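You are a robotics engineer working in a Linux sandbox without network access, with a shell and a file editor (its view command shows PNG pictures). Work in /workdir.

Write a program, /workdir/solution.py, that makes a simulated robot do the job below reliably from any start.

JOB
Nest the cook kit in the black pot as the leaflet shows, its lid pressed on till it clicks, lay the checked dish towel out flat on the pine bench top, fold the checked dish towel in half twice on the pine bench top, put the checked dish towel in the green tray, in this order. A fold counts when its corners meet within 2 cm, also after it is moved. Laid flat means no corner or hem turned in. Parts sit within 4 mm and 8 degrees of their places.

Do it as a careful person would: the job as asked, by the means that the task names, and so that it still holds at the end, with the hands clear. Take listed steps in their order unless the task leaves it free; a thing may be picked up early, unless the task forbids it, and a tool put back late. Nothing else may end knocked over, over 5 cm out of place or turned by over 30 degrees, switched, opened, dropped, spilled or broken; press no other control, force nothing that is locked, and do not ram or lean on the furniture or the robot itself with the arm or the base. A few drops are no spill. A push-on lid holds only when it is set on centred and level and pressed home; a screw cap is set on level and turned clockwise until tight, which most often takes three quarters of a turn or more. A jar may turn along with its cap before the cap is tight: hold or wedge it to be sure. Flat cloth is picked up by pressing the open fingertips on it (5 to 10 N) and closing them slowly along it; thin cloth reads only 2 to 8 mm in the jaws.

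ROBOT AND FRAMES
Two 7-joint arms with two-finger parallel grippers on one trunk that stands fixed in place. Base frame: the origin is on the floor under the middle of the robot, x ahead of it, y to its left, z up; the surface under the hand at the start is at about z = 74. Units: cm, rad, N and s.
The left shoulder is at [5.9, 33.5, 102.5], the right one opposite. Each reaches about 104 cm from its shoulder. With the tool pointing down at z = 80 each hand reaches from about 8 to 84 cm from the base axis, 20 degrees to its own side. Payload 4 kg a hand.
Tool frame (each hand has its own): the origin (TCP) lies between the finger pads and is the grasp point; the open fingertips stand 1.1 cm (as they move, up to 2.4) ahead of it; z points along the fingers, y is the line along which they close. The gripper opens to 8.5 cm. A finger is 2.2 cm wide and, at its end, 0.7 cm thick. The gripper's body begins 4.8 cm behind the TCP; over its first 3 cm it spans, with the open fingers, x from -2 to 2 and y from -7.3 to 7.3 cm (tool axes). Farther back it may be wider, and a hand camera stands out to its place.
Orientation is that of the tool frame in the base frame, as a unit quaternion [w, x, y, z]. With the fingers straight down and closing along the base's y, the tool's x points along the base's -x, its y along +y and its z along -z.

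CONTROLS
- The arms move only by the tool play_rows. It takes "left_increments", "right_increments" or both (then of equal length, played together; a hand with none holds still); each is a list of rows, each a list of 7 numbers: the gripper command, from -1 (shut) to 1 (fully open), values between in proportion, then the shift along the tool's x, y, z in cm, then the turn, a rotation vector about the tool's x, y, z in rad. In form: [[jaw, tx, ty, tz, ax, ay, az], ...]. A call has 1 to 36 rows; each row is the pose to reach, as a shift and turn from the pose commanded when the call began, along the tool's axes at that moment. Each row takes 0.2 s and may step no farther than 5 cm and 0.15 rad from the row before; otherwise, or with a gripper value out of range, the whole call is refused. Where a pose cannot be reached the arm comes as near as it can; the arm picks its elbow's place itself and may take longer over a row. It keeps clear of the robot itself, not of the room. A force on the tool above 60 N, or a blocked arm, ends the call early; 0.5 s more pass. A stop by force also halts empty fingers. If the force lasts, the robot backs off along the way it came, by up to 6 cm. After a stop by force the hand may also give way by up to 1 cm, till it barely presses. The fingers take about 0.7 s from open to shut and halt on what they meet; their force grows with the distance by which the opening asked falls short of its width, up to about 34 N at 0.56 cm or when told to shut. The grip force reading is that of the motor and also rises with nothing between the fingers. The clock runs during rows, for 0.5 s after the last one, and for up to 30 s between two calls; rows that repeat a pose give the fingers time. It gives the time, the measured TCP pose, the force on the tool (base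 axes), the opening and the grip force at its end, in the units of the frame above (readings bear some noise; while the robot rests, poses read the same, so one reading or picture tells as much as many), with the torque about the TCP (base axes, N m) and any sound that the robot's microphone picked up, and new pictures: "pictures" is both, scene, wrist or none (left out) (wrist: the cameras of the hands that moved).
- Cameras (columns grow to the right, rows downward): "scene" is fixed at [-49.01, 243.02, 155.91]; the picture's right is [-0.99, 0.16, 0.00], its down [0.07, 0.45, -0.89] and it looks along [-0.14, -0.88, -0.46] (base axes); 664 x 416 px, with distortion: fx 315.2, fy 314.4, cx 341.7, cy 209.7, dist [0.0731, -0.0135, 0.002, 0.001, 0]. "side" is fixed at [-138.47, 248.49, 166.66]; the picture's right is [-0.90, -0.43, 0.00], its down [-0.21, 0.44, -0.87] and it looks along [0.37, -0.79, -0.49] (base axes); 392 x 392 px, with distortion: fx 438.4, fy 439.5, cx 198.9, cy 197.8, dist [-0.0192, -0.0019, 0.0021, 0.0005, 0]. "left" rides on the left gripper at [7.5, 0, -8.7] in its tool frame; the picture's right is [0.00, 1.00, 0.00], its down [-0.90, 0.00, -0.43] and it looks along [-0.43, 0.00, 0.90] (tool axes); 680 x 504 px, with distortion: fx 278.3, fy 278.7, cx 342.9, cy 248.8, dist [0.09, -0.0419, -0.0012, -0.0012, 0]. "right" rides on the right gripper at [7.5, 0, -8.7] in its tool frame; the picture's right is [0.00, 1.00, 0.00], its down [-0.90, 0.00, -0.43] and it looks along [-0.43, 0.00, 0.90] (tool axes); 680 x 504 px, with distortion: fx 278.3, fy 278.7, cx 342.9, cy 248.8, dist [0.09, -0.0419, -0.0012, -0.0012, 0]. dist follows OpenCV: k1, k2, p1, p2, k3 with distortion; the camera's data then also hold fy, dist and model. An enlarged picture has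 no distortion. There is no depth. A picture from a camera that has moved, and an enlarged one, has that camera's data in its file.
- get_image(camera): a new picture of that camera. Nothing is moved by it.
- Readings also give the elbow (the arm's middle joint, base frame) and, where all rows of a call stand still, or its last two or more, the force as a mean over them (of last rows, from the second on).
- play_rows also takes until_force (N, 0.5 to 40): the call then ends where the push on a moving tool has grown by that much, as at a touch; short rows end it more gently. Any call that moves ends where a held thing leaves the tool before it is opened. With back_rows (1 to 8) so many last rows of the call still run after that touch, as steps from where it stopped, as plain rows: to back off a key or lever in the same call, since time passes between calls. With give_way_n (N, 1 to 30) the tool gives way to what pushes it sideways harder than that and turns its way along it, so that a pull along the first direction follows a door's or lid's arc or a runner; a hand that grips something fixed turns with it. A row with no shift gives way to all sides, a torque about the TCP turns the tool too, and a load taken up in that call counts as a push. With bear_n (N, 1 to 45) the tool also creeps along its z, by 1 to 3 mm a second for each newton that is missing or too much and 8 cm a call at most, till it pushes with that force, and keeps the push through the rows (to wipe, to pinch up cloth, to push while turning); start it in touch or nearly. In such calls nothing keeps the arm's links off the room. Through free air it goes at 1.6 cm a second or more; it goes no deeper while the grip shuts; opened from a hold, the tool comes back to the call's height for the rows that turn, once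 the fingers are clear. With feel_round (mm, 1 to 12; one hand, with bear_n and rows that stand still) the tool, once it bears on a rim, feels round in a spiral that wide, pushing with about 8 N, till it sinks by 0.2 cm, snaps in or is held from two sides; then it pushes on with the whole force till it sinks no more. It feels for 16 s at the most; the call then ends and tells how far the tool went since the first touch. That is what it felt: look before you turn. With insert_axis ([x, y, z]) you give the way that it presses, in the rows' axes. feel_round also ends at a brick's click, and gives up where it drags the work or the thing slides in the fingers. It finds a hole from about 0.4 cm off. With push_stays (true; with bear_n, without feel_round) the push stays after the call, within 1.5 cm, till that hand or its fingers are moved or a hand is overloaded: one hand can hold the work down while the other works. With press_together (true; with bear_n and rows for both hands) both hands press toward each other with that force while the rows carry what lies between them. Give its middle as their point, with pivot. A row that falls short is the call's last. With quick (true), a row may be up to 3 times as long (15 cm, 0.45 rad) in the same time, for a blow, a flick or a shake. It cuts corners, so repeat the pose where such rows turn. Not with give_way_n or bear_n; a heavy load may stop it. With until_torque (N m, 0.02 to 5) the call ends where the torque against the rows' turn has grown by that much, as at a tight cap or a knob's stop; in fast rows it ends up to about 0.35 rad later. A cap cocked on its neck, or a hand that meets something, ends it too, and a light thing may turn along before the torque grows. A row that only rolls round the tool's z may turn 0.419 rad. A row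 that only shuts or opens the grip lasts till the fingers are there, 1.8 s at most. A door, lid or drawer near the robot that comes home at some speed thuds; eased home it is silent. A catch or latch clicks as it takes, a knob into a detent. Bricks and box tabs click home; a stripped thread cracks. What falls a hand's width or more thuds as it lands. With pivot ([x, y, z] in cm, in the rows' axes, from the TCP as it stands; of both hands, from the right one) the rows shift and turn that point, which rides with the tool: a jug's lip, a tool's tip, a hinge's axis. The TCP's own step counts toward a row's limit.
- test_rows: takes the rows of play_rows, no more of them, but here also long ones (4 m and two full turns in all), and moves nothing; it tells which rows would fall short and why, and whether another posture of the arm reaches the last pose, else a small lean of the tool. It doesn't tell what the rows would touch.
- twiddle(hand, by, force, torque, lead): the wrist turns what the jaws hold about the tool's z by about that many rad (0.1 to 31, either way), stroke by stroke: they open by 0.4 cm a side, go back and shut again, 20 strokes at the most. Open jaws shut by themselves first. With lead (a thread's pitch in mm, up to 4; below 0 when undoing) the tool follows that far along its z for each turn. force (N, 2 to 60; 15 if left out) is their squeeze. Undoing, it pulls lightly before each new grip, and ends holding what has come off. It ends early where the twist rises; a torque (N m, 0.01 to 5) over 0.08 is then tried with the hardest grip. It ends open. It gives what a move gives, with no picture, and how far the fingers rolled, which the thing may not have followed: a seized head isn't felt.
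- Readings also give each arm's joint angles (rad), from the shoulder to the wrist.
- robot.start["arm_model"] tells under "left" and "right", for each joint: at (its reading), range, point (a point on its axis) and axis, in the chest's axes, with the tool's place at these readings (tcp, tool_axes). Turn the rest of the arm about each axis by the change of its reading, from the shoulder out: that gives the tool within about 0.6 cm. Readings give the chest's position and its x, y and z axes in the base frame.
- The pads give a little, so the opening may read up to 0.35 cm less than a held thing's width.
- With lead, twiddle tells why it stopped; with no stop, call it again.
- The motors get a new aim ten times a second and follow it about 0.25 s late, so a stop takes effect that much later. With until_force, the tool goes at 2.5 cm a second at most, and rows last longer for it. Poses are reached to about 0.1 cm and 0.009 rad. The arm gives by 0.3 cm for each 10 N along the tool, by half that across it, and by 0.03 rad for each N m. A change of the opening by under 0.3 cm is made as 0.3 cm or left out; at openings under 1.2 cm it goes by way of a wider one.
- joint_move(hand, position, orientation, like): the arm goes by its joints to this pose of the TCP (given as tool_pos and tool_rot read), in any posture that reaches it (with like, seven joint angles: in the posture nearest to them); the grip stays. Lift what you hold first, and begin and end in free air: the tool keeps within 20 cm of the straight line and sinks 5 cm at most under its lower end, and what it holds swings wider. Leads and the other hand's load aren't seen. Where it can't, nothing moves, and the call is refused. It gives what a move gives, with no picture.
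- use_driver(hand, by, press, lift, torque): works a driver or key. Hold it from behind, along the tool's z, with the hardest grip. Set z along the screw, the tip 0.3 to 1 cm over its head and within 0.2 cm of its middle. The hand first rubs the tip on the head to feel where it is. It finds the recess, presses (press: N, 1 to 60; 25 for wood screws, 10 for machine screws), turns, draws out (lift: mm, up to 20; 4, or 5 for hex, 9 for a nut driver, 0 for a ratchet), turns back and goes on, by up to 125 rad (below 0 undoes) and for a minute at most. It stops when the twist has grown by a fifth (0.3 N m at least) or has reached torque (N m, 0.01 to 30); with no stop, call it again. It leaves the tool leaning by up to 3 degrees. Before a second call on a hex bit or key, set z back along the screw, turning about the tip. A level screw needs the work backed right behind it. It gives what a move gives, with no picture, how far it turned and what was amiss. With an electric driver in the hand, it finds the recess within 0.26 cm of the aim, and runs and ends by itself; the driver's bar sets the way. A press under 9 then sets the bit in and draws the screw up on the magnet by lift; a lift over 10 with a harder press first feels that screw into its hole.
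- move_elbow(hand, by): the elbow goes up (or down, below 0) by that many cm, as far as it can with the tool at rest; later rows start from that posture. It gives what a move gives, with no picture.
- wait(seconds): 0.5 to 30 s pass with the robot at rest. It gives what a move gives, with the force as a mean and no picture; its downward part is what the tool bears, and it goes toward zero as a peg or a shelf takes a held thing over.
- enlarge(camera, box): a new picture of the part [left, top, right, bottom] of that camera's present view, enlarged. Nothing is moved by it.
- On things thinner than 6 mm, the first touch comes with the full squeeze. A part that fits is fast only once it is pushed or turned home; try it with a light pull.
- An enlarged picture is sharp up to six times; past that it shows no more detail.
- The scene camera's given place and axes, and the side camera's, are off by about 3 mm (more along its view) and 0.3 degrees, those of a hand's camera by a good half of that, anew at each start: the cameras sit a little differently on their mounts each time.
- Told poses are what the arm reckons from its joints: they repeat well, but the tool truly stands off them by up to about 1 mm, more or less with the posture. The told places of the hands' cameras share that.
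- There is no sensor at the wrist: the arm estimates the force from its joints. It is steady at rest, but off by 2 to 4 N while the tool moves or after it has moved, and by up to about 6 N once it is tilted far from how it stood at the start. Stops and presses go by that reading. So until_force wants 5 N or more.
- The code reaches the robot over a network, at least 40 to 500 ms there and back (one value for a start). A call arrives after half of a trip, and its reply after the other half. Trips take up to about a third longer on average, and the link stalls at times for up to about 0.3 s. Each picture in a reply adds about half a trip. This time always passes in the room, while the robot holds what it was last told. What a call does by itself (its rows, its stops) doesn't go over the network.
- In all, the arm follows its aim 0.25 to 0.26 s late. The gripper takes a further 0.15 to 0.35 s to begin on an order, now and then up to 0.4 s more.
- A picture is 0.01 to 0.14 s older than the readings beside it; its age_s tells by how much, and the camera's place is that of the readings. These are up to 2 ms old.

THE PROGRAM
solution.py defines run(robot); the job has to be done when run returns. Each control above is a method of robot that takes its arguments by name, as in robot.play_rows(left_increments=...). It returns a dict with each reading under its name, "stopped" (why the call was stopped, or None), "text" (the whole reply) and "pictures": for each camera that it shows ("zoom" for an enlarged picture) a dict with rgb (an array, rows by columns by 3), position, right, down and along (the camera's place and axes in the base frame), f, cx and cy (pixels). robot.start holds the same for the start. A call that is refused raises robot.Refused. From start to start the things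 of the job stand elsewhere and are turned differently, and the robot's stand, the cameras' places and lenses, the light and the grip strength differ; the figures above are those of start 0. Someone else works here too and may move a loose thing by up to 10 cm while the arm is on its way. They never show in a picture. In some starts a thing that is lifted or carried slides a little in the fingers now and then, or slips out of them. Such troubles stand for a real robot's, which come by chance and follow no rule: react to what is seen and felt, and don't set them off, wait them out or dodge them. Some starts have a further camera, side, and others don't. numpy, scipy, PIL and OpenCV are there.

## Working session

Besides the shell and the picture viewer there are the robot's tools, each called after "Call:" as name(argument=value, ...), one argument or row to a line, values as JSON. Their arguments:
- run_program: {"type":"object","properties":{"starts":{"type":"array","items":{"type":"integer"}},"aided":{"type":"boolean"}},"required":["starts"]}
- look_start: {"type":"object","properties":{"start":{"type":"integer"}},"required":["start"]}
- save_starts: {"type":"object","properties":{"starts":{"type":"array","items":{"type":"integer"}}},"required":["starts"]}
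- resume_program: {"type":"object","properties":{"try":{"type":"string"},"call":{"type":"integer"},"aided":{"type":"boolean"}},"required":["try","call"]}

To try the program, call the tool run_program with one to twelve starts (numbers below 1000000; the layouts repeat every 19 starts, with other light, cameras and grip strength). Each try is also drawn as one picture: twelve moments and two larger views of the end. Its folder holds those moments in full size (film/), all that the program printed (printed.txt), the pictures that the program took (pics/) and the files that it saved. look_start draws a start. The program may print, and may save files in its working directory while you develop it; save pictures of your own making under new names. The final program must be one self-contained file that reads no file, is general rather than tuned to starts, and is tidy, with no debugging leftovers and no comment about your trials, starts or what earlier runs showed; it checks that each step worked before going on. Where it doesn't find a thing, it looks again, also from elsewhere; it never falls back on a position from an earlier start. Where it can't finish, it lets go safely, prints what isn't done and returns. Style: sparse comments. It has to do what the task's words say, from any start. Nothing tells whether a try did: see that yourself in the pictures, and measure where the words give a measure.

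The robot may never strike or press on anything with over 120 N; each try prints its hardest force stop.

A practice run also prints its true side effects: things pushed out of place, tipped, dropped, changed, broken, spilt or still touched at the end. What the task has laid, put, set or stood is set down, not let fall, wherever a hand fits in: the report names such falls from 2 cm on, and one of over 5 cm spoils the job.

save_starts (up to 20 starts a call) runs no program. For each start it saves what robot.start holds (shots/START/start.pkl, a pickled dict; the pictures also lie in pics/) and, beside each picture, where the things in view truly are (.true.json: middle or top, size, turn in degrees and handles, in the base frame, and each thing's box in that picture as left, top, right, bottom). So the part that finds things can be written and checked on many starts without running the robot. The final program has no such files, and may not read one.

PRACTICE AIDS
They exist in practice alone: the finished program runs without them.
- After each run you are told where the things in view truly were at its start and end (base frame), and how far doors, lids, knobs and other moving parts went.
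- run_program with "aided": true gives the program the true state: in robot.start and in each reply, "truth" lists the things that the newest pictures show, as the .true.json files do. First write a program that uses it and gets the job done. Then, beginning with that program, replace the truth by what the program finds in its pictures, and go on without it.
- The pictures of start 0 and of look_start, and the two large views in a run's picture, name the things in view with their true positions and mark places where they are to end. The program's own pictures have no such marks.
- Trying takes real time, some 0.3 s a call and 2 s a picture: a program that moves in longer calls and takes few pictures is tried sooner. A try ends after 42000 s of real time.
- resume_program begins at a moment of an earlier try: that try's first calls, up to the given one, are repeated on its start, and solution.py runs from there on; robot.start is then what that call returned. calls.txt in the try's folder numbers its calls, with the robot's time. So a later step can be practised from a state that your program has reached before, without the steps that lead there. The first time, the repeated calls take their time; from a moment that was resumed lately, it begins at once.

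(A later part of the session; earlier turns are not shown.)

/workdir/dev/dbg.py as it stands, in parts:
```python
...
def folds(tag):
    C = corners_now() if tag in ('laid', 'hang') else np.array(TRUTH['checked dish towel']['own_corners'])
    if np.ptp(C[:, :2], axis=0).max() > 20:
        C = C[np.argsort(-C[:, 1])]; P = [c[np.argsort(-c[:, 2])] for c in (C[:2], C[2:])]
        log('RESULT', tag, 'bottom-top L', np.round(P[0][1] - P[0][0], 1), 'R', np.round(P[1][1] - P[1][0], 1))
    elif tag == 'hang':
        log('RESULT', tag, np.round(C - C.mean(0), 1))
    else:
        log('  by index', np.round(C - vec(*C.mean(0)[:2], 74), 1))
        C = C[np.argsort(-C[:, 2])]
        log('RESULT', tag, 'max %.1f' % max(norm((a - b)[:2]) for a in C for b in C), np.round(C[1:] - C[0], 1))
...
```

Call:
run_program(
  starts=[124,125,126,127,128,129,130,131,132,133,134,135],
  aided=true,
)

```text
start 124: the program ran to its end; ended at 845 s after 368 calls; force stops 0; side effects: none; picture: runs/104_start124/film.png
truly, at the start (base frame, cm): windscreen ring middle [62.5, 23.5, 77.7], turned -90.0 degrees; brass dish middle [42.5, 22.7, 75.9], turned 88.0 degrees; purple can stove middle [51.5, 24.5, 77.2], turned -90.0 degrees; orange flame cover middle [51.8, 9.2, 76.7], turned 11.0 degrees; white fuel measure middle [50.5, 16.2, 75.7], turned -90.0 degrees; billy lid middle [41.3, 10.0, 76.3], turned -90.0 degrees; checked dish towel middle [61.7, -18.7, 76.1], its own corners [[62.0, -32.3, 74.1], [56.5, -22.7, 74.1], [66.5, -8.5, 74.1], [73.3, -15.3, 74.2]], 22% lying open; pine bench top top [71.5, -20.5, 74.0], turned 90.0 degrees; camp tray top [52.7, -47.8, 74.4], turned -100.0 degrees; cook kit board middle [52.5, 16.0, 75.0], turned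 -90.0 degrees; black billy pot middle [62.3, 8.8, 78.8], turned -90.0 degrees
truly, at the end (base frame, cm): windscreen ring middle [62.3, 8.8, 78.0], turned -91.0 degrees; brass dish middle [62.1, 8.8, 76.2], turned 88.0 degrees; purple can stove middle [65.8, 17.1, 77.8], turned -169.0 degrees; orange flame cover middle [51.8, 9.1, 76.7], turned 11.0 degrees; white fuel measure middle [50.5, 16.2, 75.7], turned -90.0 degrees; billy lid middle [41.3, 10.0, 76.3], turned -90.0 degrees; checked dish towel middle [53.9, -47.9, 75.0], its own corners [[43.9, -39.2, 75.6], [49.8, -35.9, 76.2], [47.1, -36.5, 74.7], [48.7, -38.1, 75.0]], 27% lying open; pine bench top top [71.5, -20.5, 74.0], turned 90.0 degrees; camp tray top [52.8, -47.4, 74.4], turned -100.0 degrees; green tray middle [52.8, -47.4, 75.5], turned -100.0 degrees; cook kit board middle [52.5, 16.0, 75.0], turned -90.0 degrees; black billy pot middle [62.2, 8.8, 78.8], turned -91.0 degrees; green camp t-shirt middle [81.1, -56.0, 77.5], its own corners (two of the hem, then the upper outer ends) [[89.2, -56.5, 74.2], [81.6, -58.3, 74.1], [79.5, -46.2, 74.1], [87.2, -63.3, 74.3]], the middle of its top edge [71.9, -50.7, 74.2], 17% lying open
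truly, parts that move: brown kit box right side turns from 90 (shut) to 0 (open) degrees: 0 at the start, 0 to 0 on the way, 0 at the end; brown kit box back wall turns from 90 (shut) to 0 (open) degrees: -0 at the start, -0 to -0 on the way, -0 at the end

start 125: the program ran to its end; ended at 1370 s after 599 calls; force stops 0; side effects: none; picture: runs/104_start125/film.png
truly, at the start (base frame, cm): windscreen ring middle [52.5, 32.8, 77.7], turned 109.0 degrees; brass dish middle [29.2, 30.9, 75.9], turned 162.0 degrees; purple can stove middle [41.5, 29.5, 77.2], turned -90.0 degrees; orange flame cover middle [41.3, 12.5, 76.7], turned -90.0 degrees; white fuel measure middle [51.2, 22.9, 75.7], turned -73.0 degrees; billy lid middle [31.4, 13.4, 76.3], turned -90.0 degrees; checked dish towel middle [52.0, -10.6, 76.6], its own corners [[53.3, -22.8, 74.1], [48.1, -13.0, 74.1], [60.4, 0.7, 74.1], [57.6, -11.8, 75.6]], 15% lying open; pine bench top top [61.5, -15.5, 74.0], turned 90.0 degrees; camp tray top [40.2, -44.9, 74.4], turned -87.0 degrees; black billy pot middle [52.3, 13.8, 78.8], turned -90.0 degrees; cook kit board middle [42.5, 21.0, 75.0], turned -90.0 degrees
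truly, at the end (base frame, cm): windscreen ring middle [52.6, 13.6, 78.0], turned 110.0 degrees; brass dish middle [52.6, 13.6, 76.2], turned 161.0 degrees; purple can stove middle [52.6, 13.6, 77.7], turned -123.0 degrees; orange flame cover middle [52.6, 13.7, 79.7], turned -90.0 degrees; billy lid middle [52.5, 13.7, 83.4], turned -90.0 degrees; checked dish towel middle [42.9, -44.7, 75.0], its own corners [[34.0, -35.0, 75.4], [34.3, -36.1, 74.7], [34.0, -35.5, 75.0], [34.1, -35.5, 75.1]], 23% lying open; pine bench top top [61.5, -15.5, 74.0], turned 90.0 degrees; camp tray top [40.1, -44.9, 74.4], turned -87.0 degrees; green tray middle [40.1, -44.9, 75.5], turned -87.0 degrees; cook kit board middle [42.5, 21.0, 75.0], turned -90.0 degrees; black billy pot middle [52.5, 13.7, 78.8], turned -90.0 degrees; green camp t-shirt middle [71.1, -51.0, 77.5], its own corners (two of the hem, then the upper outer ends) [[79.2, -51.5, 74.2], [71.6, -53.3, 74.1], [69.5, -41.2, 74.1], [77.2, -58.3, 74.3]], the middle of its top edge [61.9, -45.7, 74.2], 17% lying open
truly, parts that move: brown kit box right side turns from 90 (shut) to 0 (open) degrees: 0 at the start, 0 to 0 on the way, 0 at the end

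start 126: the program ran to its end; ended at 607 s after 320 calls; force stops 0; side effects: none; picture: runs/104_start126/film.png
truly, at the start (base frame, cm): windscreen ring middle [55.5, 37.1, 77.7], turned -174.0 degrees; brass dish middle [33.7, 35.8, 75.9], turned 102.0 degrees; purple can stove middle [44.7, 34.0, 77.2], turned -94.0 degrees; orange flame cover middle [46.3, 17.5, 76.7], turned -90.0 degrees; white fuel measure middle [45.5, 26.2, 75.7], turned -90.0 degrees; billy lid middle [34.4, 18.0, 76.3], turned 55.0 degrees; checked dish towel middle [53.3, -5.2, 76.7], its own corners [[54.0, -18.8, 74.1], [49.6, -7.8, 74.1], [60.1, 7.0, 74.1], [54.9, -12.3, 80.7]], 16% lying open; pine bench top top [66.5, -10.5, 74.0], turned 90.0 degrees; camp tray top [45.3, -42.5, 74.4], turned -94.0 degrees; cook kit board middle [47.5, 26.0, 75.0], turned -90.0 degrees; black billy pot middle [57.3, 18.8, 78.8], turned -90.0 degrees; green tray middle [45.3, -42.5, 75.5], turned -94.0 degrees; cook kit leaflet middle [92.2, -12.8, 87.3], turned -103.0 degrees
truly, at the end (base frame, cm): windscreen ring middle [57.5, 19.0, 78.0], turned -175.0 degrees; brass dish middle [57.4, 19.2, 76.2], turned 102.0 degrees; purple can stove middle [57.5, 19.0, 77.7], turned -94.0 degrees; orange flame cover middle [57.5, 19.0, 79.7], turned -90.0 degrees; billy lid middle [57.4, 19.0, 83.4], turned 55.0 degrees; checked dish towel middle [46.5, -42.9, 75.1], its own corners [[39.6, -31.9, 74.6], [36.4, -33.7, 74.5], [39.3, -32.1, 75.8], [39.2, -32.4, 74.5]], 25% lying open; pine bench top top [66.5, -10.5, 74.0], turned 90.0 degrees; camp tray top [45.4, -42.7, 74.4], turned -94.0 degrees; green tray middle [45.4, -42.7, 75.5], turned -94.0 degrees; cook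 kit board middle [47.5, 26.0, 75.0], turned -90.0 degrees; black billy pot middle [57.4, 19.0, 78.8], turned -90.0 degrees; green camp t-shirt middle [76.1, -46.0, 77.5], its own corners (two of the hem, then the upper outer ends) [[84.2, -46.5, 74.2], [76.6, -48.3, 74.1], [74.5, -36.2, 74.1], [82.2, -53.3, 74.3]], the middle of its top edge [66.9, -40.7, 74.2], 17% lying open
truly, parts that move: brown kit box right side turns from 90 (shut) to 0 (open) degrees: 0 at the start, 0 to 0 on the way, 0 at the end

start 127: the program ran to its end; ended at 1362 s after 534 calls; force stops 0; side effects: none; picture: runs/104_start127/film.png
truly, at the start (base frame, cm): windscreen ring middle [52.5, 28.5, 77.7], turned -90.0 degrees; brass dish middle [26.6, 30.5, 75.9], turned -47.0 degrees; purple can stove middle [39.3, 26.8, 77.2], turned -107.0 degrees; orange flame cover middle [41.3, 12.5, 76.7], turned -90.0 degrees; white fuel measure middle [44.2, 20.4, 75.7], turned -86.0 degrees; billy lid middle [30.8, 12.9, 76.3], turned 93.0 degrees; checked dish towel middle [51.6, -13.9, 76.4], its own corners [[53.5, -25.6, 74.1], [47.8, -17.7, 74.1], [56.8, -3.5, 74.1], [55.4, -19.2, 78.4]], 18% lying open; pine bench top top [61.5, -15.5, 74.0], turned 90.0 degrees; camp tray top [40.3, -46.8, 74.4], turned -95.0 degrees; cook kit board middle [42.5, 21.0, 75.0], turned -90.0 degrees; black billy pot middle [52.3, 13.8, 78.8], turned -90.0 degrees
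truly, at the end (base frame, cm): windscreen ring middle [52.4, 13.6, 78.0], turned -89.0 degrees; brass dish middle [52.3, 13.6, 76.2], turned -48.0 degrees; purple can stove middle [52.3, 13.5, 77.7], turned -116.0 degrees; orange flame cover middle [52.2, 13.5, 79.7], turned -90.0 degrees; billy lid middle [52.3, 13.6, 83.4], turned 93.0 degrees; checked dish towel middle [43.0, -47.0, 75.1], its own corners [[35.2, -37.0, 74.5], [35.4, -36.1, 74.9], [34.6, -36.5, 74.6], [36.6, -36.2, 74.6]], 24% lying open; pine bench top top [61.5, -15.5, 74.0], turned 90.0 degrees; camp tray top [40.5, -47.0, 74.4], turned -95.0 degrees; green tray middle [40.5, -47.0, 75.5], turned -95.0 degrees; cook kit board middle [42.5, 21.0, 75.0], turned -90.0 degrees; black billy pot middle [52.3, 13.6, 78.8], turned -90.0 degrees; green camp t-shirt middle [71.1, -51.0, 77.5], its own corners (two of the hem, then the upper outer ends) [[79.2, -51.4, 74.2], [71.6, -53.3, 74.1], [69.5, -41.1, 74.1], [77.2, -58.3, 74.3]], the middle of its top edge [62.0, -45.7, 74.2], 17% lying open
truly, parts that move: brown kit box right side turns from 90 (shut) to 0 (open) degrees: 0 at the start, 0 to 0 on the way, 0 at the end

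start 128: the program ran to its end; ended at 839 s after 401 calls; force stops 0; side effects: camp tray was pushed out of place; picture: runs/104_start128/film.png
truly, at the start (base frame, cm): windscreen ring middle [51.5, 25.9, 77.7], turned 93.0 degrees; brass dish middle [31.5, 29.0, 75.9], turned -90.0 degrees; purple can stove middle [41.5, 29.5, 77.2], turned -90.0 degrees; orange flame cover middle [41.3, 12.5, 76.7], turned -90.0 degrees; white fuel measure middle [39.1, 21.4, 75.7], turned 110.0 degrees; billy lid middle [28.4, 13.9, 76.3], turned 154.0 degrees; checked dish towel middle [53.2, -15.9, 76.5], its own corners [[55.1, -28.4, 74.1], [49.2, -21.3, 74.1], [59.3, -5.7, 74.1], [60.3, -20.3, 76.5]], 15% lying open; pine bench top top [61.5, -15.5, 74.0], turned 90.0 degrees; camp tray top [42.7, -43.9, 74.4], turned -104.0 degrees; cook kit board middle [42.5, 21.0, 75.0], turned -90.0 degrees; black billy pot middle [52.3, 13.8, 78.8], turned -90.0 degrees
truly, at the end (base frame, cm): windscreen ring middle [52.5, 13.9, 78.0], turned 94.0 degrees; brass dish middle [52.5, 13.8, 76.2], turned -91.0 degrees; purple can stove middle [52.5, 14.0, 77.7], turned -96.0 degrees; orange flame cover middle [52.6, 13.9, 79.7], turned -90.0 degrees; billy lid middle [52.5, 13.9, 83.4], turned 154.0 degrees; checked dish towel middle [45.7, -20.7, 74.2], its own corners [[28.1, -39.7, 74.1], [61.7, -41.1, 74.1], [63.4, 0.9, 74.7], [28.1, 0.1, 74.1]], 94% lying open; pine bench top top [61.5, -15.5, 74.0], turned 90.0 degrees; camp tray top [38.7, -61.9, 74.4], turned -90.0 degrees; cook kit board middle [42.5, 21.0, 75.0], turned -90.0 degrees; black billy pot middle [52.5, 13.9, 78.8], turned -90.0 degrees
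truly, parts that move: brown kit box right front ear turns from 90 (shut) to 0 (open) degrees: -0 at the start, -0 to -0 on the way, -0 at the end
<run_path>.Failed: the towel is not folded

start 129: the program ran to its end; ended at 1162 s after 573 calls; force stops 0; side effects: none; picture: runs/104_start129/film.png
truly, at the start (base frame, cm): windscreen ring middle [53.2, 27.7, 77.7], turned -176.0 degrees; brass dish middle [26.8, 24.1, 75.9], turned 73.0 degrees; purple can stove middle [40.4, 24.3, 77.2], turned -15.0 degrees; orange flame cover middle [41.3, 7.5, 76.7], turned -90.0 degrees; white fuel measure middle [44.4, 15.7, 75.7], turned 4.0 degrees; billy lid middle [31.3, 10.0, 76.3], turned -90.0 degrees; checked dish towel middle [48.1, -12.0, 76.3], its own corners [[48.1, -25.3, 74.4], [43.9, -14.8, 74.1], [57.1, -3.4, 74.1], [52.9, -18.9, 74.2]], 19% lying open; pine bench top top [61.5, -20.5, 74.0], turned 90.0 degrees; camp tray top [42.0, -48.1, 74.4], turned -80.0 degrees; cook kit board middle [42.5, 16.0, 75.0], turned -90.0 degrees; black billy pot middle [52.3, 8.8, 78.8], turned -90.0 degrees
truly, at the end (base frame, cm): windscreen ring middle [52.7, 9.2, 78.0], turned -176.0 degrees; brass dish middle [52.7, 9.2, 76.2], turned 76.0 degrees; purple can stove middle [52.7, 9.2, 77.7], turned 29.0 degrees; orange flame cover middle [52.8, 9.1, 79.7], turned -90.0 degrees; billy lid middle [52.7, 9.1, 83.4], turned -90.0 degrees; checked dish towel middle [43.5, -47.6, 74.9], its own corners [[33.6, -38.2, 75.0], [33.2, -39.7, 75.4], [33.5, -40.4, 76.5], [34.1, -38.0, 74.8]], 26% lying open; pine bench top top [61.5, -20.5, 74.0], turned 90.0 degrees; camp tray top [41.9, -48.3, 74.4], turned -80.0 degrees; green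 tray middle [41.9, -48.3, 75.5], turned -80.0 degrees; cook kit board middle [42.5, 16.0, 75.0], turned -90.0 degrees; black billy pot middle [52.7, 9.1, 78.8], turned -87.0 degrees; green camp t-shirt middle [71.1, -56.0, 77.5], its own corners (two of the hem, then the upper outer ends) [[79.2, -56.4, 74.2], [71.6, -58.3, 74.1], [69.5, -46.1, 74.1], [77.2, -63.3, 74.3]], the middle of its top edge [62.0, -50.7, 74.2], 17% lying open
truly, parts that move: brown kit box right side turns from 90 (shut) to 0 (open) degrees: 0 at the start, 0 to 0 on the way, 0 at the end; brown kit box right back ear turns from 90 (shut) to 0 (open) degrees: 0 at the start, 0 to 0 on the way, 0 at the end; brown kit box right front ear turns from 90 (shut) to 0 (open) degrees: -0 at the start, -0 to -0 on the way, -0 at the end; brown kit box front wall turns from 90 (shut) to 0 (open) degrees: -0 at the start, -0 to -0 on the way, -0 at the end; brown kit box inner wall turns from 90 (shut) to 0 (open) degrees: -0 at the start, -0 to -0 on the way, -0 at the end

start 130: the program ran to its end; ended at 1080 s after 497 calls; force stops 0; side effects: camp tray was pushed out of place; picture: runs/104_start130/film.png
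truly, at the start (base frame, cm): windscreen ring middle [52.5, 28.5, 77.7], turned -90.0 degrees; brass dish middle [31.8, 30.3, 75.9], turned 138.0 degrees; purple can stove middle [43.7, 30.5, 77.2], turned -90.0 degrees; orange flame cover middle [41.3, 12.5, 76.7], turned -90.0 degrees; white fuel measure middle [40.5, 21.2, 75.7], turned -90.0 degrees; billy lid middle [31.3, 15.0, 76.3], turned -90.0 degrees; checked dish towel middle [53.6, -12.5, 76.1], its own corners [[55.5, -24.9, 74.1], [49.7, -18.3, 74.1], [57.5, -1.9, 74.1], [61.3, -15.0, 75.7]], 19% lying open; pine bench top top [61.5, -15.5, 74.0], turned 90.0 degrees; camp tray top [43.0, -43.5, 74.4], turned -80.0 degrees; cook kit board middle [42.5, 21.0, 75.0], turned -90.0 degrees; black billy pot middle [52.3, 13.8, 78.8], turned -90.0 degrees; green tray middle [43.0, -43.5, 75.5], turned -80.0 degrees
truly, at the end (base frame, cm): windscreen ring middle [52.5, 14.1, 78.0], turned -90.0 degrees; brass dish middle [52.6, 13.9, 76.2], turned 137.0 degrees; purple can stove middle [52.6, 13.8, 77.7], turned -11.0 degrees; orange flame cover middle [41.3, 12.5, 76.7], turned -90.0 degrees; white fuel measure middle [40.5, 21.2, 75.7], turned -90.0 degrees; billy lid middle [31.5, 15.0, 76.3], turned -87.0 degrees; checked dish towel middle [40.3, -8.3, 76.1], its own corners [[46.1, -16.0, 75.2], [42.5, -18.3, 75.0], [38.7, -13.2, 74.9], [43.1, -13.2, 76.3]], 21% lying open; pine bench top top [61.5, -15.5, 74.0], turned 90.0 degrees; camp tray top [38.6, -61.6, 74.4], turned -90.0 degrees; cook kit board middle [42.5, 21.0, 75.0], turned -90.0 degrees; black billy pot middle [52.5, 13.9, 78.8], turned -90.0 degrees
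truly, parts that move: brown kit box right side turns from 90 (shut) to 0 (open) degrees: 0 at the start, 0 to 0 on the way, 0 at the end
<run_path>.Failed: the towel is not folded

start 131: the program ran to its end; ended at 167 s after 98 calls; force stops 1, the hardest at 65 N; side effects: camp tray was pushed out of place; picture: runs/104_start131/film.png
truly, at the start (base frame, cm): windscreen ring middle [56.1, 30.0, 77.7], turned 177.0 degrees; brass dish middle [35.9, 31.3, 75.9], turned 14.0 degrees; purple can stove middle [46.5, 34.5, 77.2], turned -90.0 degrees; orange flame cover middle [46.3, 17.5, 76.7], turned -90.0 degrees; white fuel measure middle [43.6, 28.2, 75.7], turned -100.0 degrees; billy lid middle [36.3, 20.0, 76.3], turned -90.0 degrees; checked dish towel middle [52.1, -9.6, 76.3], its own corners [[54.0, -23.0, 74.1], [47.8, -13.0, 74.1], [58.4, 2.4, 74.1], [56.8, -14.5, 77.8]], 18% lying open; pine bench top top [66.5, -10.5, 74.0], turned 90.0 degrees; camp tray top [44.6, -40.5, 74.4], turned -91.0 degrees; cook kit board middle [47.5, 26.0, 75.0], turned -90.0 degrees; black billy pot middle [57.3, 18.8, 78.8], turned -90.0 degrees
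truly, at the end (base frame, cm): windscreen ring middle [58.0, 21.3, 78.0], turned 176.0 degrees; brass dish middle [58.4, 22.8, 79.1], turned -5.0 degrees; purple can stove middle [46.5, 34.5, 77.2], turned -90.0 degrees; orange flame cover middle [46.3, 17.5, 76.7], turned -90.0 degrees; white fuel measure middle [43.6, 28.2, 75.7], turned -100.0 degrees; billy lid middle [36.3, 20.0, 76.3], turned -90.0 degrees; checked dish towel middle [52.1, -9.6, 76.3], its own corners [[54.0, -23.0, 74.1], [47.8, -13.0, 74.1], [58.4, 2.4, 74.1], [56.8, -14.5, 77.8]], 18% lying open; pine bench top top [66.5, -10.5, 74.0], turned 90.0 degrees; camp tray top [44.0, -59.1, 74.4], turned -90.0 degrees; green tray middle [44.0, -59.1, 75.5], turned -90.0 degrees; black billy pot middle [58.0, 21.2, 78.8], turned -91.0 degrees
<run_path>.Failed: the tray is not found

start 132: the program ran to its end; ended at 651 s after 327 calls; force stops 0; side effects: none; picture: runs/104_start132/film.png
truly, at the start (base frame, cm): windscreen ring middle [53.1, 37.2, 77.7], turned -139.0 degrees; brass dish middle [30.1, 36.0, 75.9], turned 127.0 degrees; purple can stove middle [41.5, 34.5, 77.2], turned -90.0 degrees; orange flame cover middle [41.3, 17.5, 76.7], turned -90.0 degrees; white fuel measure middle [49.1, 27.2, 75.7], turned -150.0 degrees; billy lid middle [27.4, 17.7, 76.3], turned -96.0 degrees; checked dish towel middle [52.7, -5.8, 76.5], its own corners [[53.0, -19.5, 74.1], [48.2, -8.9, 74.1], [60.0, 5.4, 74.1], [53.4, -9.5, 79.6]], 17% lying open; pine bench top top [61.5, -10.5, 74.0], turned 90.0 degrees; camp tray top [42.2, -45.7, 74.4], turned -85.0 degrees; cook kit board middle [42.5, 26.0, 75.0], turned -90.0 degrees; black billy pot middle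 [52.3, 18.8, 78.8], turned -90.0 degrees
truly, at the end (base frame, cm): windscreen ring middle [52.3, 19.1, 78.0], turned -139.0 degrees; brass dish middle [52.2, 19.1, 76.2], turned 129.0 degrees; purple can stove middle [52.2, 19.0, 77.7], turned -140.0 degrees; orange flame cover middle [52.3, 19.0, 79.7], turned -90.0 degrees; billy lid middle [52.3, 19.0, 83.4], turned -92.0 degrees; checked dish towel middle [42.9, -44.1, 75.2], its own corners [[36.5, -32.2, 74.5], [35.3, -35.3, 75.4], [36.1, -35.8, 76.6], [36.2, -32.5, 74.5]], 24% lying open; pine bench top top [61.5, -10.5, 74.0], turned 90.0 degrees; camp tray top [42.2, -45.9, 74.4], turned -85.0 degrees; green tray middle [42.2, -45.9, 75.5], turned -85.0 degrees; cook kit board middle [42.5, 26.0, 75.0], turned -90.0 degrees; black billy pot middle [52.3, 19.0, 78.8], turned -90.0 degrees; green camp t-shirt middle [71.1, -46.0, 77.5], its own corners (two of the hem, then the upper outer ends) [[79.2, -46.5, 74.2], [71.6, -48.3, 74.1], [69.5, -36.2, 74.1], [77.2, -53.3, 74.3]], the middle of its top edge [61.9, -40.7, 74.2], 17% lying open
truly, parts that move: brown kit box right side turns from 90 (shut) to 0 (open) degrees: 0 at the start, 0 to 0 on the way, 0 at the end; brown kit box right lid wing turns from 90 (shut) to 0 (open) degrees: 0 at the start, 0 to 0 on the way, 0 at the end

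start 133: the program ran to its end; ended at 1415 s after 648 calls; force stops 0; side effects: camp tray was pushed out of place; picture: runs/104_start133/film.png
truly, at the start (base frame, cm): windscreen ring middle [52.5, 23.5, 77.7], turned -90.0 degrees; brass dish middle [31.0, 20.2, 75.9], turned 76.0 degrees; purple can stove middle [41.5, 24.5, 77.2], turned -90.0 degrees; orange flame cover middle [41.3, 7.5, 76.7], turned -90.0 degrees; white fuel measure middle [42.2, 14.9, 75.7], turned 149.0 degrees; billy lid middle [29.2, 8.0, 76.3], turned -14.0 degrees; checked dish towel middle [44.8, -21.9, 76.7], its own corners [[47.0, -34.4, 74.1], [41.2, -24.8, 74.1], [51.6, -10.4, 74.1], [45.3, -27.0, 80.6]], 15% lying open; pine bench top top [61.5, -20.5, 74.0], turned 90.0 degrees; camp tray top [40.0, -56.0, 74.4], turned -93.0 degrees; black billy pot middle [52.3, 8.8, 78.8], turned -90.0 degrees; cook kit board middle [42.5, 16.0, 75.0], turned -90.0 degrees
truly, at the end (base frame, cm): windscreen ring middle [52.4, 8.7, 78.0], turned -90.0 degrees; brass dish middle [52.5, 8.8, 76.2], turned 75.0 degrees; purple can stove middle [52.4, 8.7, 77.7], turned -91.0 degrees; orange flame cover middle [52.5, 8.7, 79.7], turned -90.0 degrees; billy lid middle [52.3, 8.8, 83.4], turned -14.0 degrees; checked dish towel middle [47.3, -25.7, 74.4], its own corners [[61.4, -47.6, 74.1], [33.7, -47.3, 75.2], [29.2, -11.4, 74.3], [61.3, -6.1, 74.1]], 83% lying open; pine bench top top [61.5, -20.5, 74.0], turned 90.0 degrees; camp tray top [38.1, -66.8, 74.4], turned -90.0 degrees; cook kit board middle [42.5, 16.0, 75.0], turned -90.0 degrees; black billy pot middle [52.3, 8.8, 78.8], turned -90.0 degrees
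truly, parts that move: brown kit box right side turns from 90 (shut) to 0 (open) degrees: 0 at the start, 0 to 0 on the way, 0 at the end
<run_path>.Failed: the towel is not folded

start 134: the program ran to its end; ended at 726 s after 336 calls; force stops 0; side effects: none; picture: runs/104_start134/film.png
truly, at the start (base frame, cm): windscreen ring middle [57.5, 28.5, 77.7], turned -90.0 degrees; brass dish middle [34.9, 32.8, 75.9], turned -20.0 degrees; purple can stove middle [45.6, 30.7, 77.2], turned 144.0 degrees; orange flame cover middle [46.3, 12.5, 76.7], turned -90.0 degrees; white fuel measure middle [48.4, 20.1, 75.7], turned -54.0 degrees; billy lid middle [34.9, 14.5, 76.3], turned 75.0 degrees; checked dish towel middle [60.3, -8.6, 76.5], its own corners [[59.9, -23.6, 74.1], [56.1, -12.4, 74.1], [66.7, 2.9, 74.1], [69.9, -8.1, 74.1]], 18% lying open; pine bench top top [66.5, -15.5, 74.0], turned 90.0 degrees; camp tray top [47.2, -41.7, 74.4], turned -76.0 degrees; cook kit board middle [47.5, 21.0, 75.0], turned -90.0 degrees; black billy pot middle [57.3, 13.8, 78.8], turned -90.0 degrees; green tray middle [47.2, -41.7, 75.5], turned -76.0 degrees; cook kit leaflet middle [91.9, -15.1, 87.3], turned -103.0 degrees
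truly, at the end (base frame, cm): windscreen ring middle [57.3, 13.9, 78.0], turned -90.0 degrees; brass dish middle [57.2, 14.1, 76.2], turned -20.0 degrees; purple can stove middle [57.3, 13.9, 77.7], turned 144.0 degrees; orange flame cover middle [57.4, 13.9, 79.7], turned -91.0 degrees; billy lid middle [57.3, 13.9, 83.4], turned 74.0 degrees; checked dish towel middle [49.0, -41.7, 74.9], its own corners [[37.9, -35.0, 75.0], [41.1, -34.0, 74.9], [37.9, -33.6, 74.6], [38.7, -34.1, 75.1]], 26% lying open; pine bench top top [66.5, -15.5, 74.0], turned 90.0 degrees; camp tray top [47.3, -42.2, 74.4], turned -77.0 degrees; green tray middle [47.3, -42.2, 75.5], turned -77.0 degrees; cook kit board middle [47.5, 21.0, 75.0], turned -90.0 degrees; black billy pot middle [57.3, 13.9, 78.8], turned -90.0 degrees; green camp t-shirt middle [76.1, -51.0, 77.5], its own corners (two of the hem, then the upper outer ends) [[84.2, -51.4, 74.2], [76.6, -53.3, 74.1], [74.5, -41.1, 74.1], [82.2, -58.3, 74.3]], the middle of its top edge [67.0, -45.7, 74.2], 17% lying open
truly, parts that move: brown kit box right side turns from 90 (shut) to 0 (open) degrees: 0 at the start, 0 to 0 on the way, 0 at the end

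start 135: the program ran to its end; ended at 729 s after 380 calls; force stops 0; side effects: none; picture: runs/104_start135/film.png
truly, at the start (base frame, cm): windscreen ring middle [62.1, 37.1, 77.7], turned 12.0 degrees; brass dish middle [39.5, 33.6, 75.9], turned -15.0 degrees; purple can stove middle [49.2, 33.9, 77.2], turned -1.0 degrees; orange flame cover middle [51.3, 17.5, 76.7], turned -90.0 degrees; white fuel measure middle [50.5, 26.2, 75.7], turned -90.0 degrees; billy lid middle [38.7, 18.7, 76.3], turned -70.0 degrees; checked dish towel middle [64.3, -3.9, 76.7], its own corners [[66.1, -17.5, 74.1], [61.7, -7.4, 74.1], [70.6, 8.5, 74.1], [61.5, -8.9, 80.5]], 15% lying open; pine bench top top [71.5, -10.5, 74.0], turned 90.0 degrees; camp tray top [49.7, -48.4, 74.4], turned -88.0 degrees; cook kit board middle [52.5, 26.0, 75.0], turned -90.0 degrees; black billy pot middle [62.3, 18.8, 78.8], turned -90.0 degrees
truly, at the end (base frame, cm): windscreen ring middle [62.3, 18.8, 78.0], turned 12.0 degrees; brass dish middle [62.4, 18.9, 76.2], turned -15.0 degrees; purple can stove middle [62.4, 18.7, 77.7], turned 5.0 degrees; orange flame cover middle [62.6, 18.7, 79.7], turned -90.0 degrees; billy lid middle [62.3, 18.8, 83.4], turned -71.0 degrees; checked dish towel middle [50.8, -48.4, 75.0], its own corners [[40.4, -40.0, 74.5], [41.6, -39.1, 75.5], [40.2, -40.0, 75.3], [41.9, -39.7, 74.7]], 25% lying open; pine bench top top [71.5, -10.5, 74.0], turned 90.0 degrees; camp tray top [49.7, -48.5, 74.4], turned -88.0 degrees; green tray middle [49.7, -48.5, 75.5], turned -88.0 degrees; cook kit board middle [52.5, 26.0, 75.0], turned -90.0 degrees; black billy pot middle [62.3, 18.8, 78.8], turned -90.0 degrees; green camp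 t-shirt middle [81.1, -46.0, 77.5], its own corners (two of the hem, then the upper outer ends) [[89.2, -46.5, 74.2], [81.6, -48.3, 74.1], [79.5, -36.2, 74.1], [87.2, -53.3, 74.3]], the middle of its top edge [71.9, -40.7, 74.2], 17% lying open
truly, parts that move: brown kit box right side turns from 90 (shut) to 0 (open) degrees: 0 at the start, 0 to 0 on the way, 0 at the end; brown kit box right lid wing turns from 90 (shut) to 0 (open) degrees: 0 at the start, 0 to 0 on the way, 0 at the end
```

```bash
cd /workdir; for d in runs/104_*; do echo "== $d"; grep -h "RESULT\|UPSET\|!!" $d/log.txt | grep -v "RESULT aim\|RESULT pick\|RESULT rest\|RESULT flat\|RESULT laid\|heard" | sed 's/^\[\([0-9]*\)[^]]*\] */\1 /; s/RESULT //; s/, /,/g; s/ at \[.*//; s/bottom-top //; s/\(quartered\|pinched\|stowed\|final\) \(max [0-9.]*\).*/\1 \2/; s/top \([0-9.]*\) .*/top \1/' | cut -c1-90 | tr '\n' '|'; echo; done
```

```text
== runs/104_start124
62 !! stopped in row 7 (left hand): the held thing left the tool; the commanded pose is no|82 kit FAILED the can stove is not nested|148 !! left hand out of reach,approached as far as the arm can: row 8 (row 8: joint 4 at i|150 lay 1 1 back 0.53 top 3.3|205 lay 0 1 back 0.84 top 3.2|235 lay 1 1.00 back 0.93 top 2.3|257 lay 1 1.00 back 0.98 top 1.9|293 fold1 L [-0.2,1.3,-0.8] R [0.2,-0.9,-1.3]|293 juts [0.04,0.39,0.09]|296 corner grip 1.94 0.25 40.70|313 quartered max 2.8|339 pinched max 4.0|351 stowed max 6.8|368 final max 6.8|
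== runs/104_start125
128 kit ok|194 lay 0 1 plain 0.95 top 1.9|225 lay 1 1.00 plain 0.93 top 2.0|238 !! stopped in row 20 (left hand): the held thing left the tool; the commanded pose is |238 UPSET stopped in row 20 (left hand): the held thing left the tool; the commanded pose |322 lay 0 1 plain 0.86 top 2.4|377 lay 0 1 plain 0.86 top 3.0|390 !! stopped in row 2 (right hand): the held thing left the tool; the commanded pose is |390 UPSET stopped in row 2 (right hand): the held thing left the tool; the commanded pose |489 lay 1 1 back 0.97 top 2.3|525 fold1 L [-0.1,0.6,-2.2] R [0.6,0.4,-0.4]|525 juts [0.27,-0.13,0.14]|528 corner grip 1.30 0.29 16.20|545 quartered max 1.2|570 pinched max 1.4|582 stowed max 1.2|599 final max 1.3|
== runs/104_start126
126 kit ok|199 lay 1 1 back 0.98 top 1.1|245 fold1 L [0.0,0.1,-0.4] R [0.6,-0.1,-0.4]|245 juts [-0.03,0.07,-0.03]|248 corner grip 1.78 0.32 13.90|265 quartered max 2.1|291 pinched max 1.8|303 stowed max 3.7|320 final max 3.7|
== runs/104_start127
129 kit ok|197 lay 1 1 back 0.88 top 2.7|209 !! stopped in row 21 (left hand): the held thing left the tool; the commanded pose is |209 UPSET stopped in row 21 (left hand): the held thing left the tool; the commanded pose |290 lay 0 1 back 0.84 top 2.6|313 lay 1 1.00 back 0.97 top 1.2|369 lay 0 1 plain 0.86 top 1.8|392 lay 1 1.00 back 0.99 top 1.2|414 lay 1 1.00 plain 0.98 top 1.3|460 fold1 L [0.3,-0.6,-0.7] R [0.8,-0.7,-0.2]|460 juts [-0.33,0.29,0.09]|463 corner grip 1.49 0.28 14.50|479 quartered max 1.5|505 pinched max 1.5|517 stowed max 2.0|534 final max 2.0|
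== runs/104_start128
128 kit ok|204 lay 0 1 plain 0.92 top 1.8|227 lay 1 1.00 back 0.94 top 1.6|249 lay 1 1.00 plain 0.94 top 1.7|286 lay 1 1.00 plain 0.93 top 1.7|300 UPSET None|376 lay 0 1 plain 0.92 top 1.2|398 lay 1 1.00 plain 0.94 top 1.2|
== runs/104_start129
193 kit ok|261 lay 0 1 back 0.82 top 3.1|292 lay 1 1.00 back 0.96 top 1.5|305 UPSET None|366 lay 1 1 back 0.87 top 2.0|420 lay 1 1 back 0.95 top 1.4|452 lay 0 1.00 plain 0.98 top 1.0|499 fold1 L [0.3,0.7,-0.5] R [0.1,0.3,-0.1]|499 juts [0.17,-0.13,-0.16]|502 corner grip 1.73 0.31 14.10|519 quartered max 2.7|544 pinched max 2.1|556 stowed max 3.0|573 final max 3.0|
== runs/104_start130
159 kit FAILED the can stove is not nested|226 lay 1 1 plain 0.94 top 1.4|239 !! stopped in row 21 (right hand): the held thing left the tool; the commanded pose is|239 UPSET stopped in row 21 (right hand): the held thing left the tool; the commanded pose|326 lay 1 1 plain 0.97 top 1.7|338 !! stopped in row 21 (right hand): the held thing left the tool; the commanded pose is|338 UPSET stopped in row 21 (right hand): the held thing left the tool; the commanded pose|446 lay 1 1 plain 0.91 top 2.4|458 !! stopped in row 3 (right hand): the held thing left the tool; the commanded pose is |458 UPSET stopped in row 3 (right hand): the held thing left the tool; the commanded pose |486 UPSET not in view|
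== runs/104_start131
71 kit FAILED the pot is not found|75 !! stopped in row 15 (right hand): the arm was blocked (hand on something outside); the|82 !! stopped in row 17 (right hand): the force on the tool passed its limit at 65 N (the |85 !! stopped in row 13 (right hand): the arm was blocked (hand on something outside); the|91 !! stopped in row 3 (right hand): the arm was blocked (hand on something outside); the |
== runs/104_start132
128 kit ok|194 lay 1 1 back 0.97 top 1.4|251 fold1 L [0.5,0.5,-0.9] R [0.0,0.0,-0.2]|251 juts [0.34,-0.08,-0.01]|254 corner grip 1.65 0.32 10.40|271 quartered max 2.8|298 pinched max 2.6|310 stowed max 4.2|327 final max 4.2|
== runs/104_start133
126 kit ok|207 UPSET tangled|291 UPSET tangled|354 !! stopped in row 2 (left hand): the held thing left the tool; the commanded pose is n|354 UPSET stopped in row 2 (left hand): the held thing left the tool; the commanded pose i|425 lay 0 1 back 0.95 top 1.7|497 lay 1 1 back 0.95 top 1.7|518 lay 1 1.00 back 0.98 top 1.5|565 fold1 L [0.4,0.4,-0.6] R [0.1,-0.1,-0.3]|565 juts [0.02,-0.03,-0.06]|567 !! right hand out of reach,approached as far as the arm can: row 7 (row 7: the arm wou|570 !! right hand out of reach,approached as far as the arm can: row 6 (row 6: the arm wou|571 !! right hand out of reach,approached as far as the arm can: row 1 (row 1: the arm wou|573 !! right hand out of reach,approached as far as the arm can: row 6 (row 6: the arm wou|574 !! right hand out of reach,approached as far as the arm can: row 1 (row 1: the arm wou|574 UPSET missed|645 lay 1 1 back 0.83 top 1.8|
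== runs/104_start134
125 kit ok|201 lay 0 1 back 0.78 top 2.2|225 lay 1 1.00 back 0.98 top 1.0|262 fold1 L [0.2,-0.3,-0.2] R [-1.1,-2.2,-1.1]|262 juts [-0.06,0.42,0.04]|265 corner grip 1.48 0.23 23.90|282 quartered max 2.2|307 pinched max 2.5|319 stowed max 3.4|336 final max 3.4|
== runs/104_start135
142 kit ok|248 !! left hand out of reach,approached as far as the arm can: row 6 (row 6: joint 4 at i|250 lay 0 1 back 0.97 top 1.2|306 fold1 L [0.6,-0.6,-0.4] R [0.6,-0.9,0.0]|306 juts [-0.06,0.67,0.04]|309 corner grip 1.64 0.28 9.20|326 quartered max 2.2|351 pinched max 2.1|363 stowed max 1.9|380 final max 1.8|
```

```bash
cd /workdir && for n in 124 125 126 127 129 132 134 135; do echo "== $n"; grep -h "RESULT \(fold1\|aim \[\|rest\|corner\|quartered\|pinched\|laid\|stowed\|final\)\|pinched l" runs/104_start$n/log.txt | tail -11 | sed 's/^\[\([0-9]*\)[^]]*p\([0-9]*\)\] */\1 p\2 /; s/RESULT //; s/, /,/g;s/bottom-top //' | cut -c1-150; done
```

```text
== 124
293 p55 fold1 L [-0.2,1.3,-0.8] R [0.2,-0.9,-1.3]
296 p55 corner grip 1.94 0.25 40.70
299 p56 rest [2.0,4.0] 0.82 [2.0,2.2]
301 p56 aim [36.02,-24.35] [0.99,-0.13] true [[36.6,-24.7],[36.3,-23.1]]
313 p57 quartered max 2.8 [[0.0,-1.3,0.2],[-0.6,0.8,0.2],[-0.3,-0.8,-1.0],[0.7,1.4,0.5]] at [36.7,-24.0,1.0] top 3.2
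337 p64 pinched l 0.84/10 r 0.84/40
338 p64 pinched l 0.59/32 r 0.84/40
339 p64 pinched max 4.0 [[0.1,-2.2,0.2],[-0.3,1.7,0.7],[-0.5,-1.1,-1.0],[0.6,1.7,0.2]] at [37.0,-20.9,1.1] top 4.4
344 p64 laid max 7.0 [[-3.6,-1.9,0.1],[2.5,1.4,1.0],[-0.3,1.1,-0.7],[1.6,-0.5,-0.5]] at [45.1,-35.3,1.4] top 5.3
351 p65 stowed max 6.8 [[-3.1,-2.3,0.2],[2.2,1.9,0.9],[-0.4,0.9,-0.6],[1.5,-0.4,-0.3]] at [41.3,-36.3,1.3] top 4.1
368 p70 final max 6.8 [[-3.5,-1.8,0.2],[2.4,1.5,0.8],[-0.3,0.9,-0.7],[1.3,-0.7,-0.4]] at [47.4,-37.4,1.4] top 4.1
== 125
515 p81 pinched l 0.25/36 r 0.25/36
525 p82 fold1 L [-0.1,0.6,-2.2] R [0.6,0.4,-0.4]
528 p82 corner grip 1.30 0.29 16.20
531 p83 rest [2.0,4.0] -0.13 [1.2,1.8]
533 p83 aim [26.01,-21.83] [0.99,-0.1] true [[26.7,-21.7],[26.1,-21.9]]
545 p84 quartered max 1.2 [[-0.0,-0.1,0.6],[0.4,0.0,-0.5],[-0.1,-0.1,-0.1],[-0.3,0.0,0.0]] at [26.2,-21.8,1.0] top 2.5
569 p91 pinched l 0.83/20 r 1.08/32
570 p91 pinched max 1.4 [[-0.1,0.9,0.2],[0.4,-0.3,-0.3],[-0.1,-0.4,0.0],[-0.2,-0.2,0.0]] at [26.3,-19.2,0.7] top 3.8
575 p91 laid max 1.7 [[0.9,0.6,0.2],[-0.2,-0.6,-0.2],[-0.5,0.0,-0.0],[-0.3,0.0,0.0]] at [34.4,-32.4,1.0] top 4.6
582 p92 stowed max 1.2 [[-0.1,0.5,0.4],[0.1,-0.5,-0.3],[-0.2,-0.0,-0.1],[0.0,0.1,0.1]] at [33.0,-33.0,1.0] top 3.5
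599 p97 final max 1.3 [[-0.1,0.5,0.3],[0.2,-0.6,-0.4],[-0.1,0.0,-0.1],[0.0,0.0,0.0]] at [34.1,-35.5,1.1] top 3.3
== 126
245 p50 fold1 L [0.0,0.1,-0.4] R [0.6,-0.1,-0.4]
248 p50 corner grip 1.78 0.32 13.90
251 p51 rest [2.0,4.0] 0.04 [0.6,2.0]
253 p51 aim [29.48,-21.65] [0.99,-0.17] true [[30.1,-21.8],[29.6,-21.5]]
265 p52 quartered max 2.1 [[-0.5,0.4,-0.5],[0.0,-0.5,-0.4],[0.5,-0.2,1.2],[0.0,0.1,-0.5]] at [30.1,-22.0,0.6] top 1.9
289 p59 pinched l 0.77/18 r 0.72/8
290 p59 pinched l 0.77/18 r 0.48/40
291 p59 pinched max 1.8 [[-0.6,0.5,-0.3],[0.2,-0.3,-0.4],[0.6,-0.0,1.1],[-0.1,-0.1,-0.5]] at [30.4,-19.9,0.6] top 3.2
296 p59 laid max 3.8 [[1.0,0.7,-0.3],[-2.3,-1.1,-0.4],[0.8,0.1,1.0],[0.6,0.2,-0.4]] at [38.5,-32.9,0.9] top 4.1
303 p60 stowed max 3.7 [[0.9,0.7,-0.3],[-2.2,-1.3,-0.3],[0.7,0.5,1.0],[0.6,0.2,-0.3]] at [36.0,-33.6,0.8] top 3.0
320 p65 final max 3.7 [[1.0,0.6,-0.2],[-2.2,-1.2,-0.3],[0.7,0.4,1.0],[0.6,0.1,-0.3]] at [38.6,-32.5,0.8] top 2.9
== 127
460 p76 fold1 L [0.3,-0.6,-0.7] R [0.8,-0.7,-0.2]
463 p76 corner grip 1.49 0.28 14.50
466 p77 rest [2.0,4.0] 0.12 [1.2,2.4]
468 p77 aim [26.09,-21.55] [1.0,-0.07] true [[26.7,-22.0],[26.1,-21.1]]
479 p78 quartered max 1.5 [[0.4,-0.1,-0.4],[-0.1,0.3,0.5],[-0.1,-0.8,0.2],[-0.2,0.6,-0.2]] at [25.8,-21.8,0.5] top 2.4
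503 p85 pinched l 0.72/13 r 0.72/7
504 p85 pinched l 0.60/24 r 0.60/21
505 p85 pinched max 1.5 [[0.2,-0.1,-0.5],[0.0,0.5,0.5],[-0.1,-0.8,0.2],[-0.2,0.6,-0.2]] at [26.1,-19.0,0.5] top 3.5
510 p85 laid max 2.1 [[-0.7,-0.7,-0.4],[0.7,0.6,0.5],[-0.8,0.1,0.2],[0.7,0.1,-0.3]] at [35.7,-31.1,0.9] top 4.3
517 p86 stowed max 2.0 [[-0.2,-0.5,-0.2],[-0.1,0.4,0.2],[-0.8,-0.1,-0.1],[1.1,0.4,-0.1]] at [33.3,-31.8,0.7] top 3.3
534 p91 final max 2.0 [[-0.2,-0.5,-0.2],[-0.0,0.4,0.2],[-0.8,-0.0,-0.1],[1.2,0.2,-0.1]] at [35.4,-36.4,0.7] top 3.2
== 129
489 p85 pinched l 0.23/17 r 0.23/25
499 p86 fold1 L [0.3,0.7,-0.5] R [0.1,0.3,-0.1]
502 p86 corner grip 1.73 0.31 14.10
505 p87 rest [2.0,4.0] -0.06 [0.6,1.4]
507 p87 aim [24.6,-24.57] [1.0,-0.09] true [[24.9,-24.1],[24.7,-24.3]]
519 p88 quartered max 2.7 [[-0.6,-0.1,-0.8],[0.2,-0.4,0.0],[0.8,0.2,1.5],[-0.5,0.2,-0.8]] at [25.4,-24.8,1.0] top 2.6
543 p95 pinched l 0.73/28 r 0.57/24
544 p95 pinched max 2.1 [[-0.4,-0.1,-0.6],[0.2,-0.4,0.0],[0.6,0.4,1.2],[-0.4,0.1,-0.7]] at [25.6,-22.2,0.9] top 3.5
549 p95 laid max 2.8 [[0.2,0.8,-0.5],[-0.6,-0.6,0.0],[-0.2,-1.1,1.2],[0.7,0.8,-0.7]] at [34.2,-32.9,1.5] top 4.2
556 p96 stowed max 3.0 [[0.2,0.9,-0.4],[-0.5,-0.6,-0.0],[-0.3,-1.3,1.1],[0.7,0.9,-0.6]] at [31.9,-33.6,1.4] top 2.8
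573 p101 final max 3.0 [[0.0,0.9,-0.4],[-0.4,-0.6,-0.0],[-0.1,-1.3,1.1],[0.5,1.1,-0.6]] at [33.6,-39.1,1.4] top 2.5
== 132
254 p51 corner grip 1.65 0.32 10.40
257 p52 rest [2.0,4.0] 0.02 [1.0,1.2]
259 p52 aim [25.5,-22.55] [0.99,-0.12] true [[25.5,-22.1],[25.4,-22.1]]
271 p53 quartered max 2.8 [[-0.8,0.0,-0.7],[0.4,-0.5,0.0],[1.1,0.4,1.4],[-0.6,0.1,-0.8]] at [26.2,-22.2,0.9] top 2.3
295 p60 pinched l 0.80/10 r 1.16/23
296 p60 pinched l 0.77/13 r 1.16/23
297 p60 pinched l 0.71/15 r 1.16/23
298 p60 pinched max 2.6 [[-0.6,-0.1,-0.6],[0.4,-0.5,0.1],[0.9,0.4,1.3],[-0.6,0.1,-0.7]] at [26.0,-19.4,0.8] top 3.5
303 p60 laid max 3.9 [[0.6,1.7,-0.6],[-0.8,-1.2,0.1],[0.1,-1.8,1.3],[0.1,1.4,-0.8]] at [34.6,-31.4,1.3] top 4.5
310 p61 stowed max 4.2 [[0.6,1.7,-0.8],[-0.9,-1.2,0.2],[-0.1,-1.9,1.3],[0.4,1.5,-0.8]] at [33.6,-30.4,1.2] top 3.4
327 p66 final max 4.2 [[0.5,1.8,-0.8],[-0.7,-1.3,0.2],[0.1,-1.8,1.3],[0.2,1.5,-0.8]] at [36.0,-34.0,1.2] top 3.4
== 134
252 p51 pinched l 0.23/24 r 0.23/23
262 p52 fold1 L [0.2,-0.3,-0.2] R [-1.1,-2.2,-1.1]
265 p52 corner grip 1.48 0.23 23.90
268 p53 rest [2.0,4.0] 0.27 [1.2,1.2]
270 p53 aim [31.16,-22.97] [1.0,-0.03] true [[31.5,-23.0],[33.2,-21.2]]
282 p54 quartered max 2.2 [[-0.1,-0.8,0.7],[0.7,0.7,0.0],[-0.2,-0.1,-1.4],[-0.3,0.2,0.7]] at [31.9,-23.1,1.5] top 2.2
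306 p61 pinched l 1.03/23 r 0.65/18
307 p61 pinched max 2.5 [[-0.0,-0.8,0.9],[0.6,0.8,-0.1],[-0.4,-0.5,-1.5],[-0.1,0.5,0.6]] at [32.2,-21.0,1.6] top 3.0
312 p61 laid max 3.4 [[-1.3,-0.5,0.1],[2.1,-0.5,-0.0],[-0.8,0.8,-0.3],[0.0,0.2,0.3]] at [39.2,-31.8,0.9] top 4.1
319 p62 stowed max 3.4 [[-1.2,-0.5,0.0],[2.2,-0.4,0.0],[-0.8,0.8,-0.3],[-0.2,0.1,0.2]] at [37.7,-32.2,0.9] top 2.5
336 p67 final max 3.4 [[-1.0,-0.8,0.1],[2.2,0.2,0.0],[-1.0,0.6,-0.3],[-0.2,0.1,0.2]] at [38.9,-34.2,0.9] top 2.3
== 135
296 p58 pinched l 0.23/28 r 0.23/28
306 p59 fold1 L [0.6,-0.6,-0.4] R [0.6,-0.9,0.0]
309 p59 corner grip 1.64 0.28 9.20
312 p60 rest [2.0,4.0] 0.67 [1.8,2.0]
314 p60 aim [36.3,-22.5] [1.0,-0.07] true [[37.0,-22.7],[36.7,-21.6]]
326 p61 quartered max 2.2 [[0.2,-0.1,-0.6],[0.1,0.2,0.7],[-0.1,-1.0,0.4],[-0.1,1.0,-0.6]] at [36.6,-22.3,0.7] top 2.2
350 p68 pinched l 0.97/22 r 1.29/27
351 p68 pinched max 2.1 [[0.2,-0.4,-0.5],[-0.0,0.8,0.6],[-0.0,-1.1,0.4],[-0.0,0.8,-0.4]] at [37.0,-20.4,0.6] top 3.3
356 p68 laid max 1.9 [[-0.7,-0.2,-0.5],[0.7,0.5,0.5],[-0.9,-0.2,0.4],[0.9,-0.0,-0.3]] at [43.4,-32.6,1.0] top 4.3
363 p69 stowed max 1.9 [[-0.7,-0.3,-0.5],[0.6,0.5,0.5],[-0.9,-0.3,0.3],[0.9,0.0,-0.3]] at [40.5,-33.1,1.0] top 3.0
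380 p74 final max 1.8 [[-0.6,-0.3,-0.5],[0.6,0.6,0.5],[-0.8,-0.3,0.3],[0.9,0.0,-0.3]] at [41.0,-39.7,1.0] top 2.7
```

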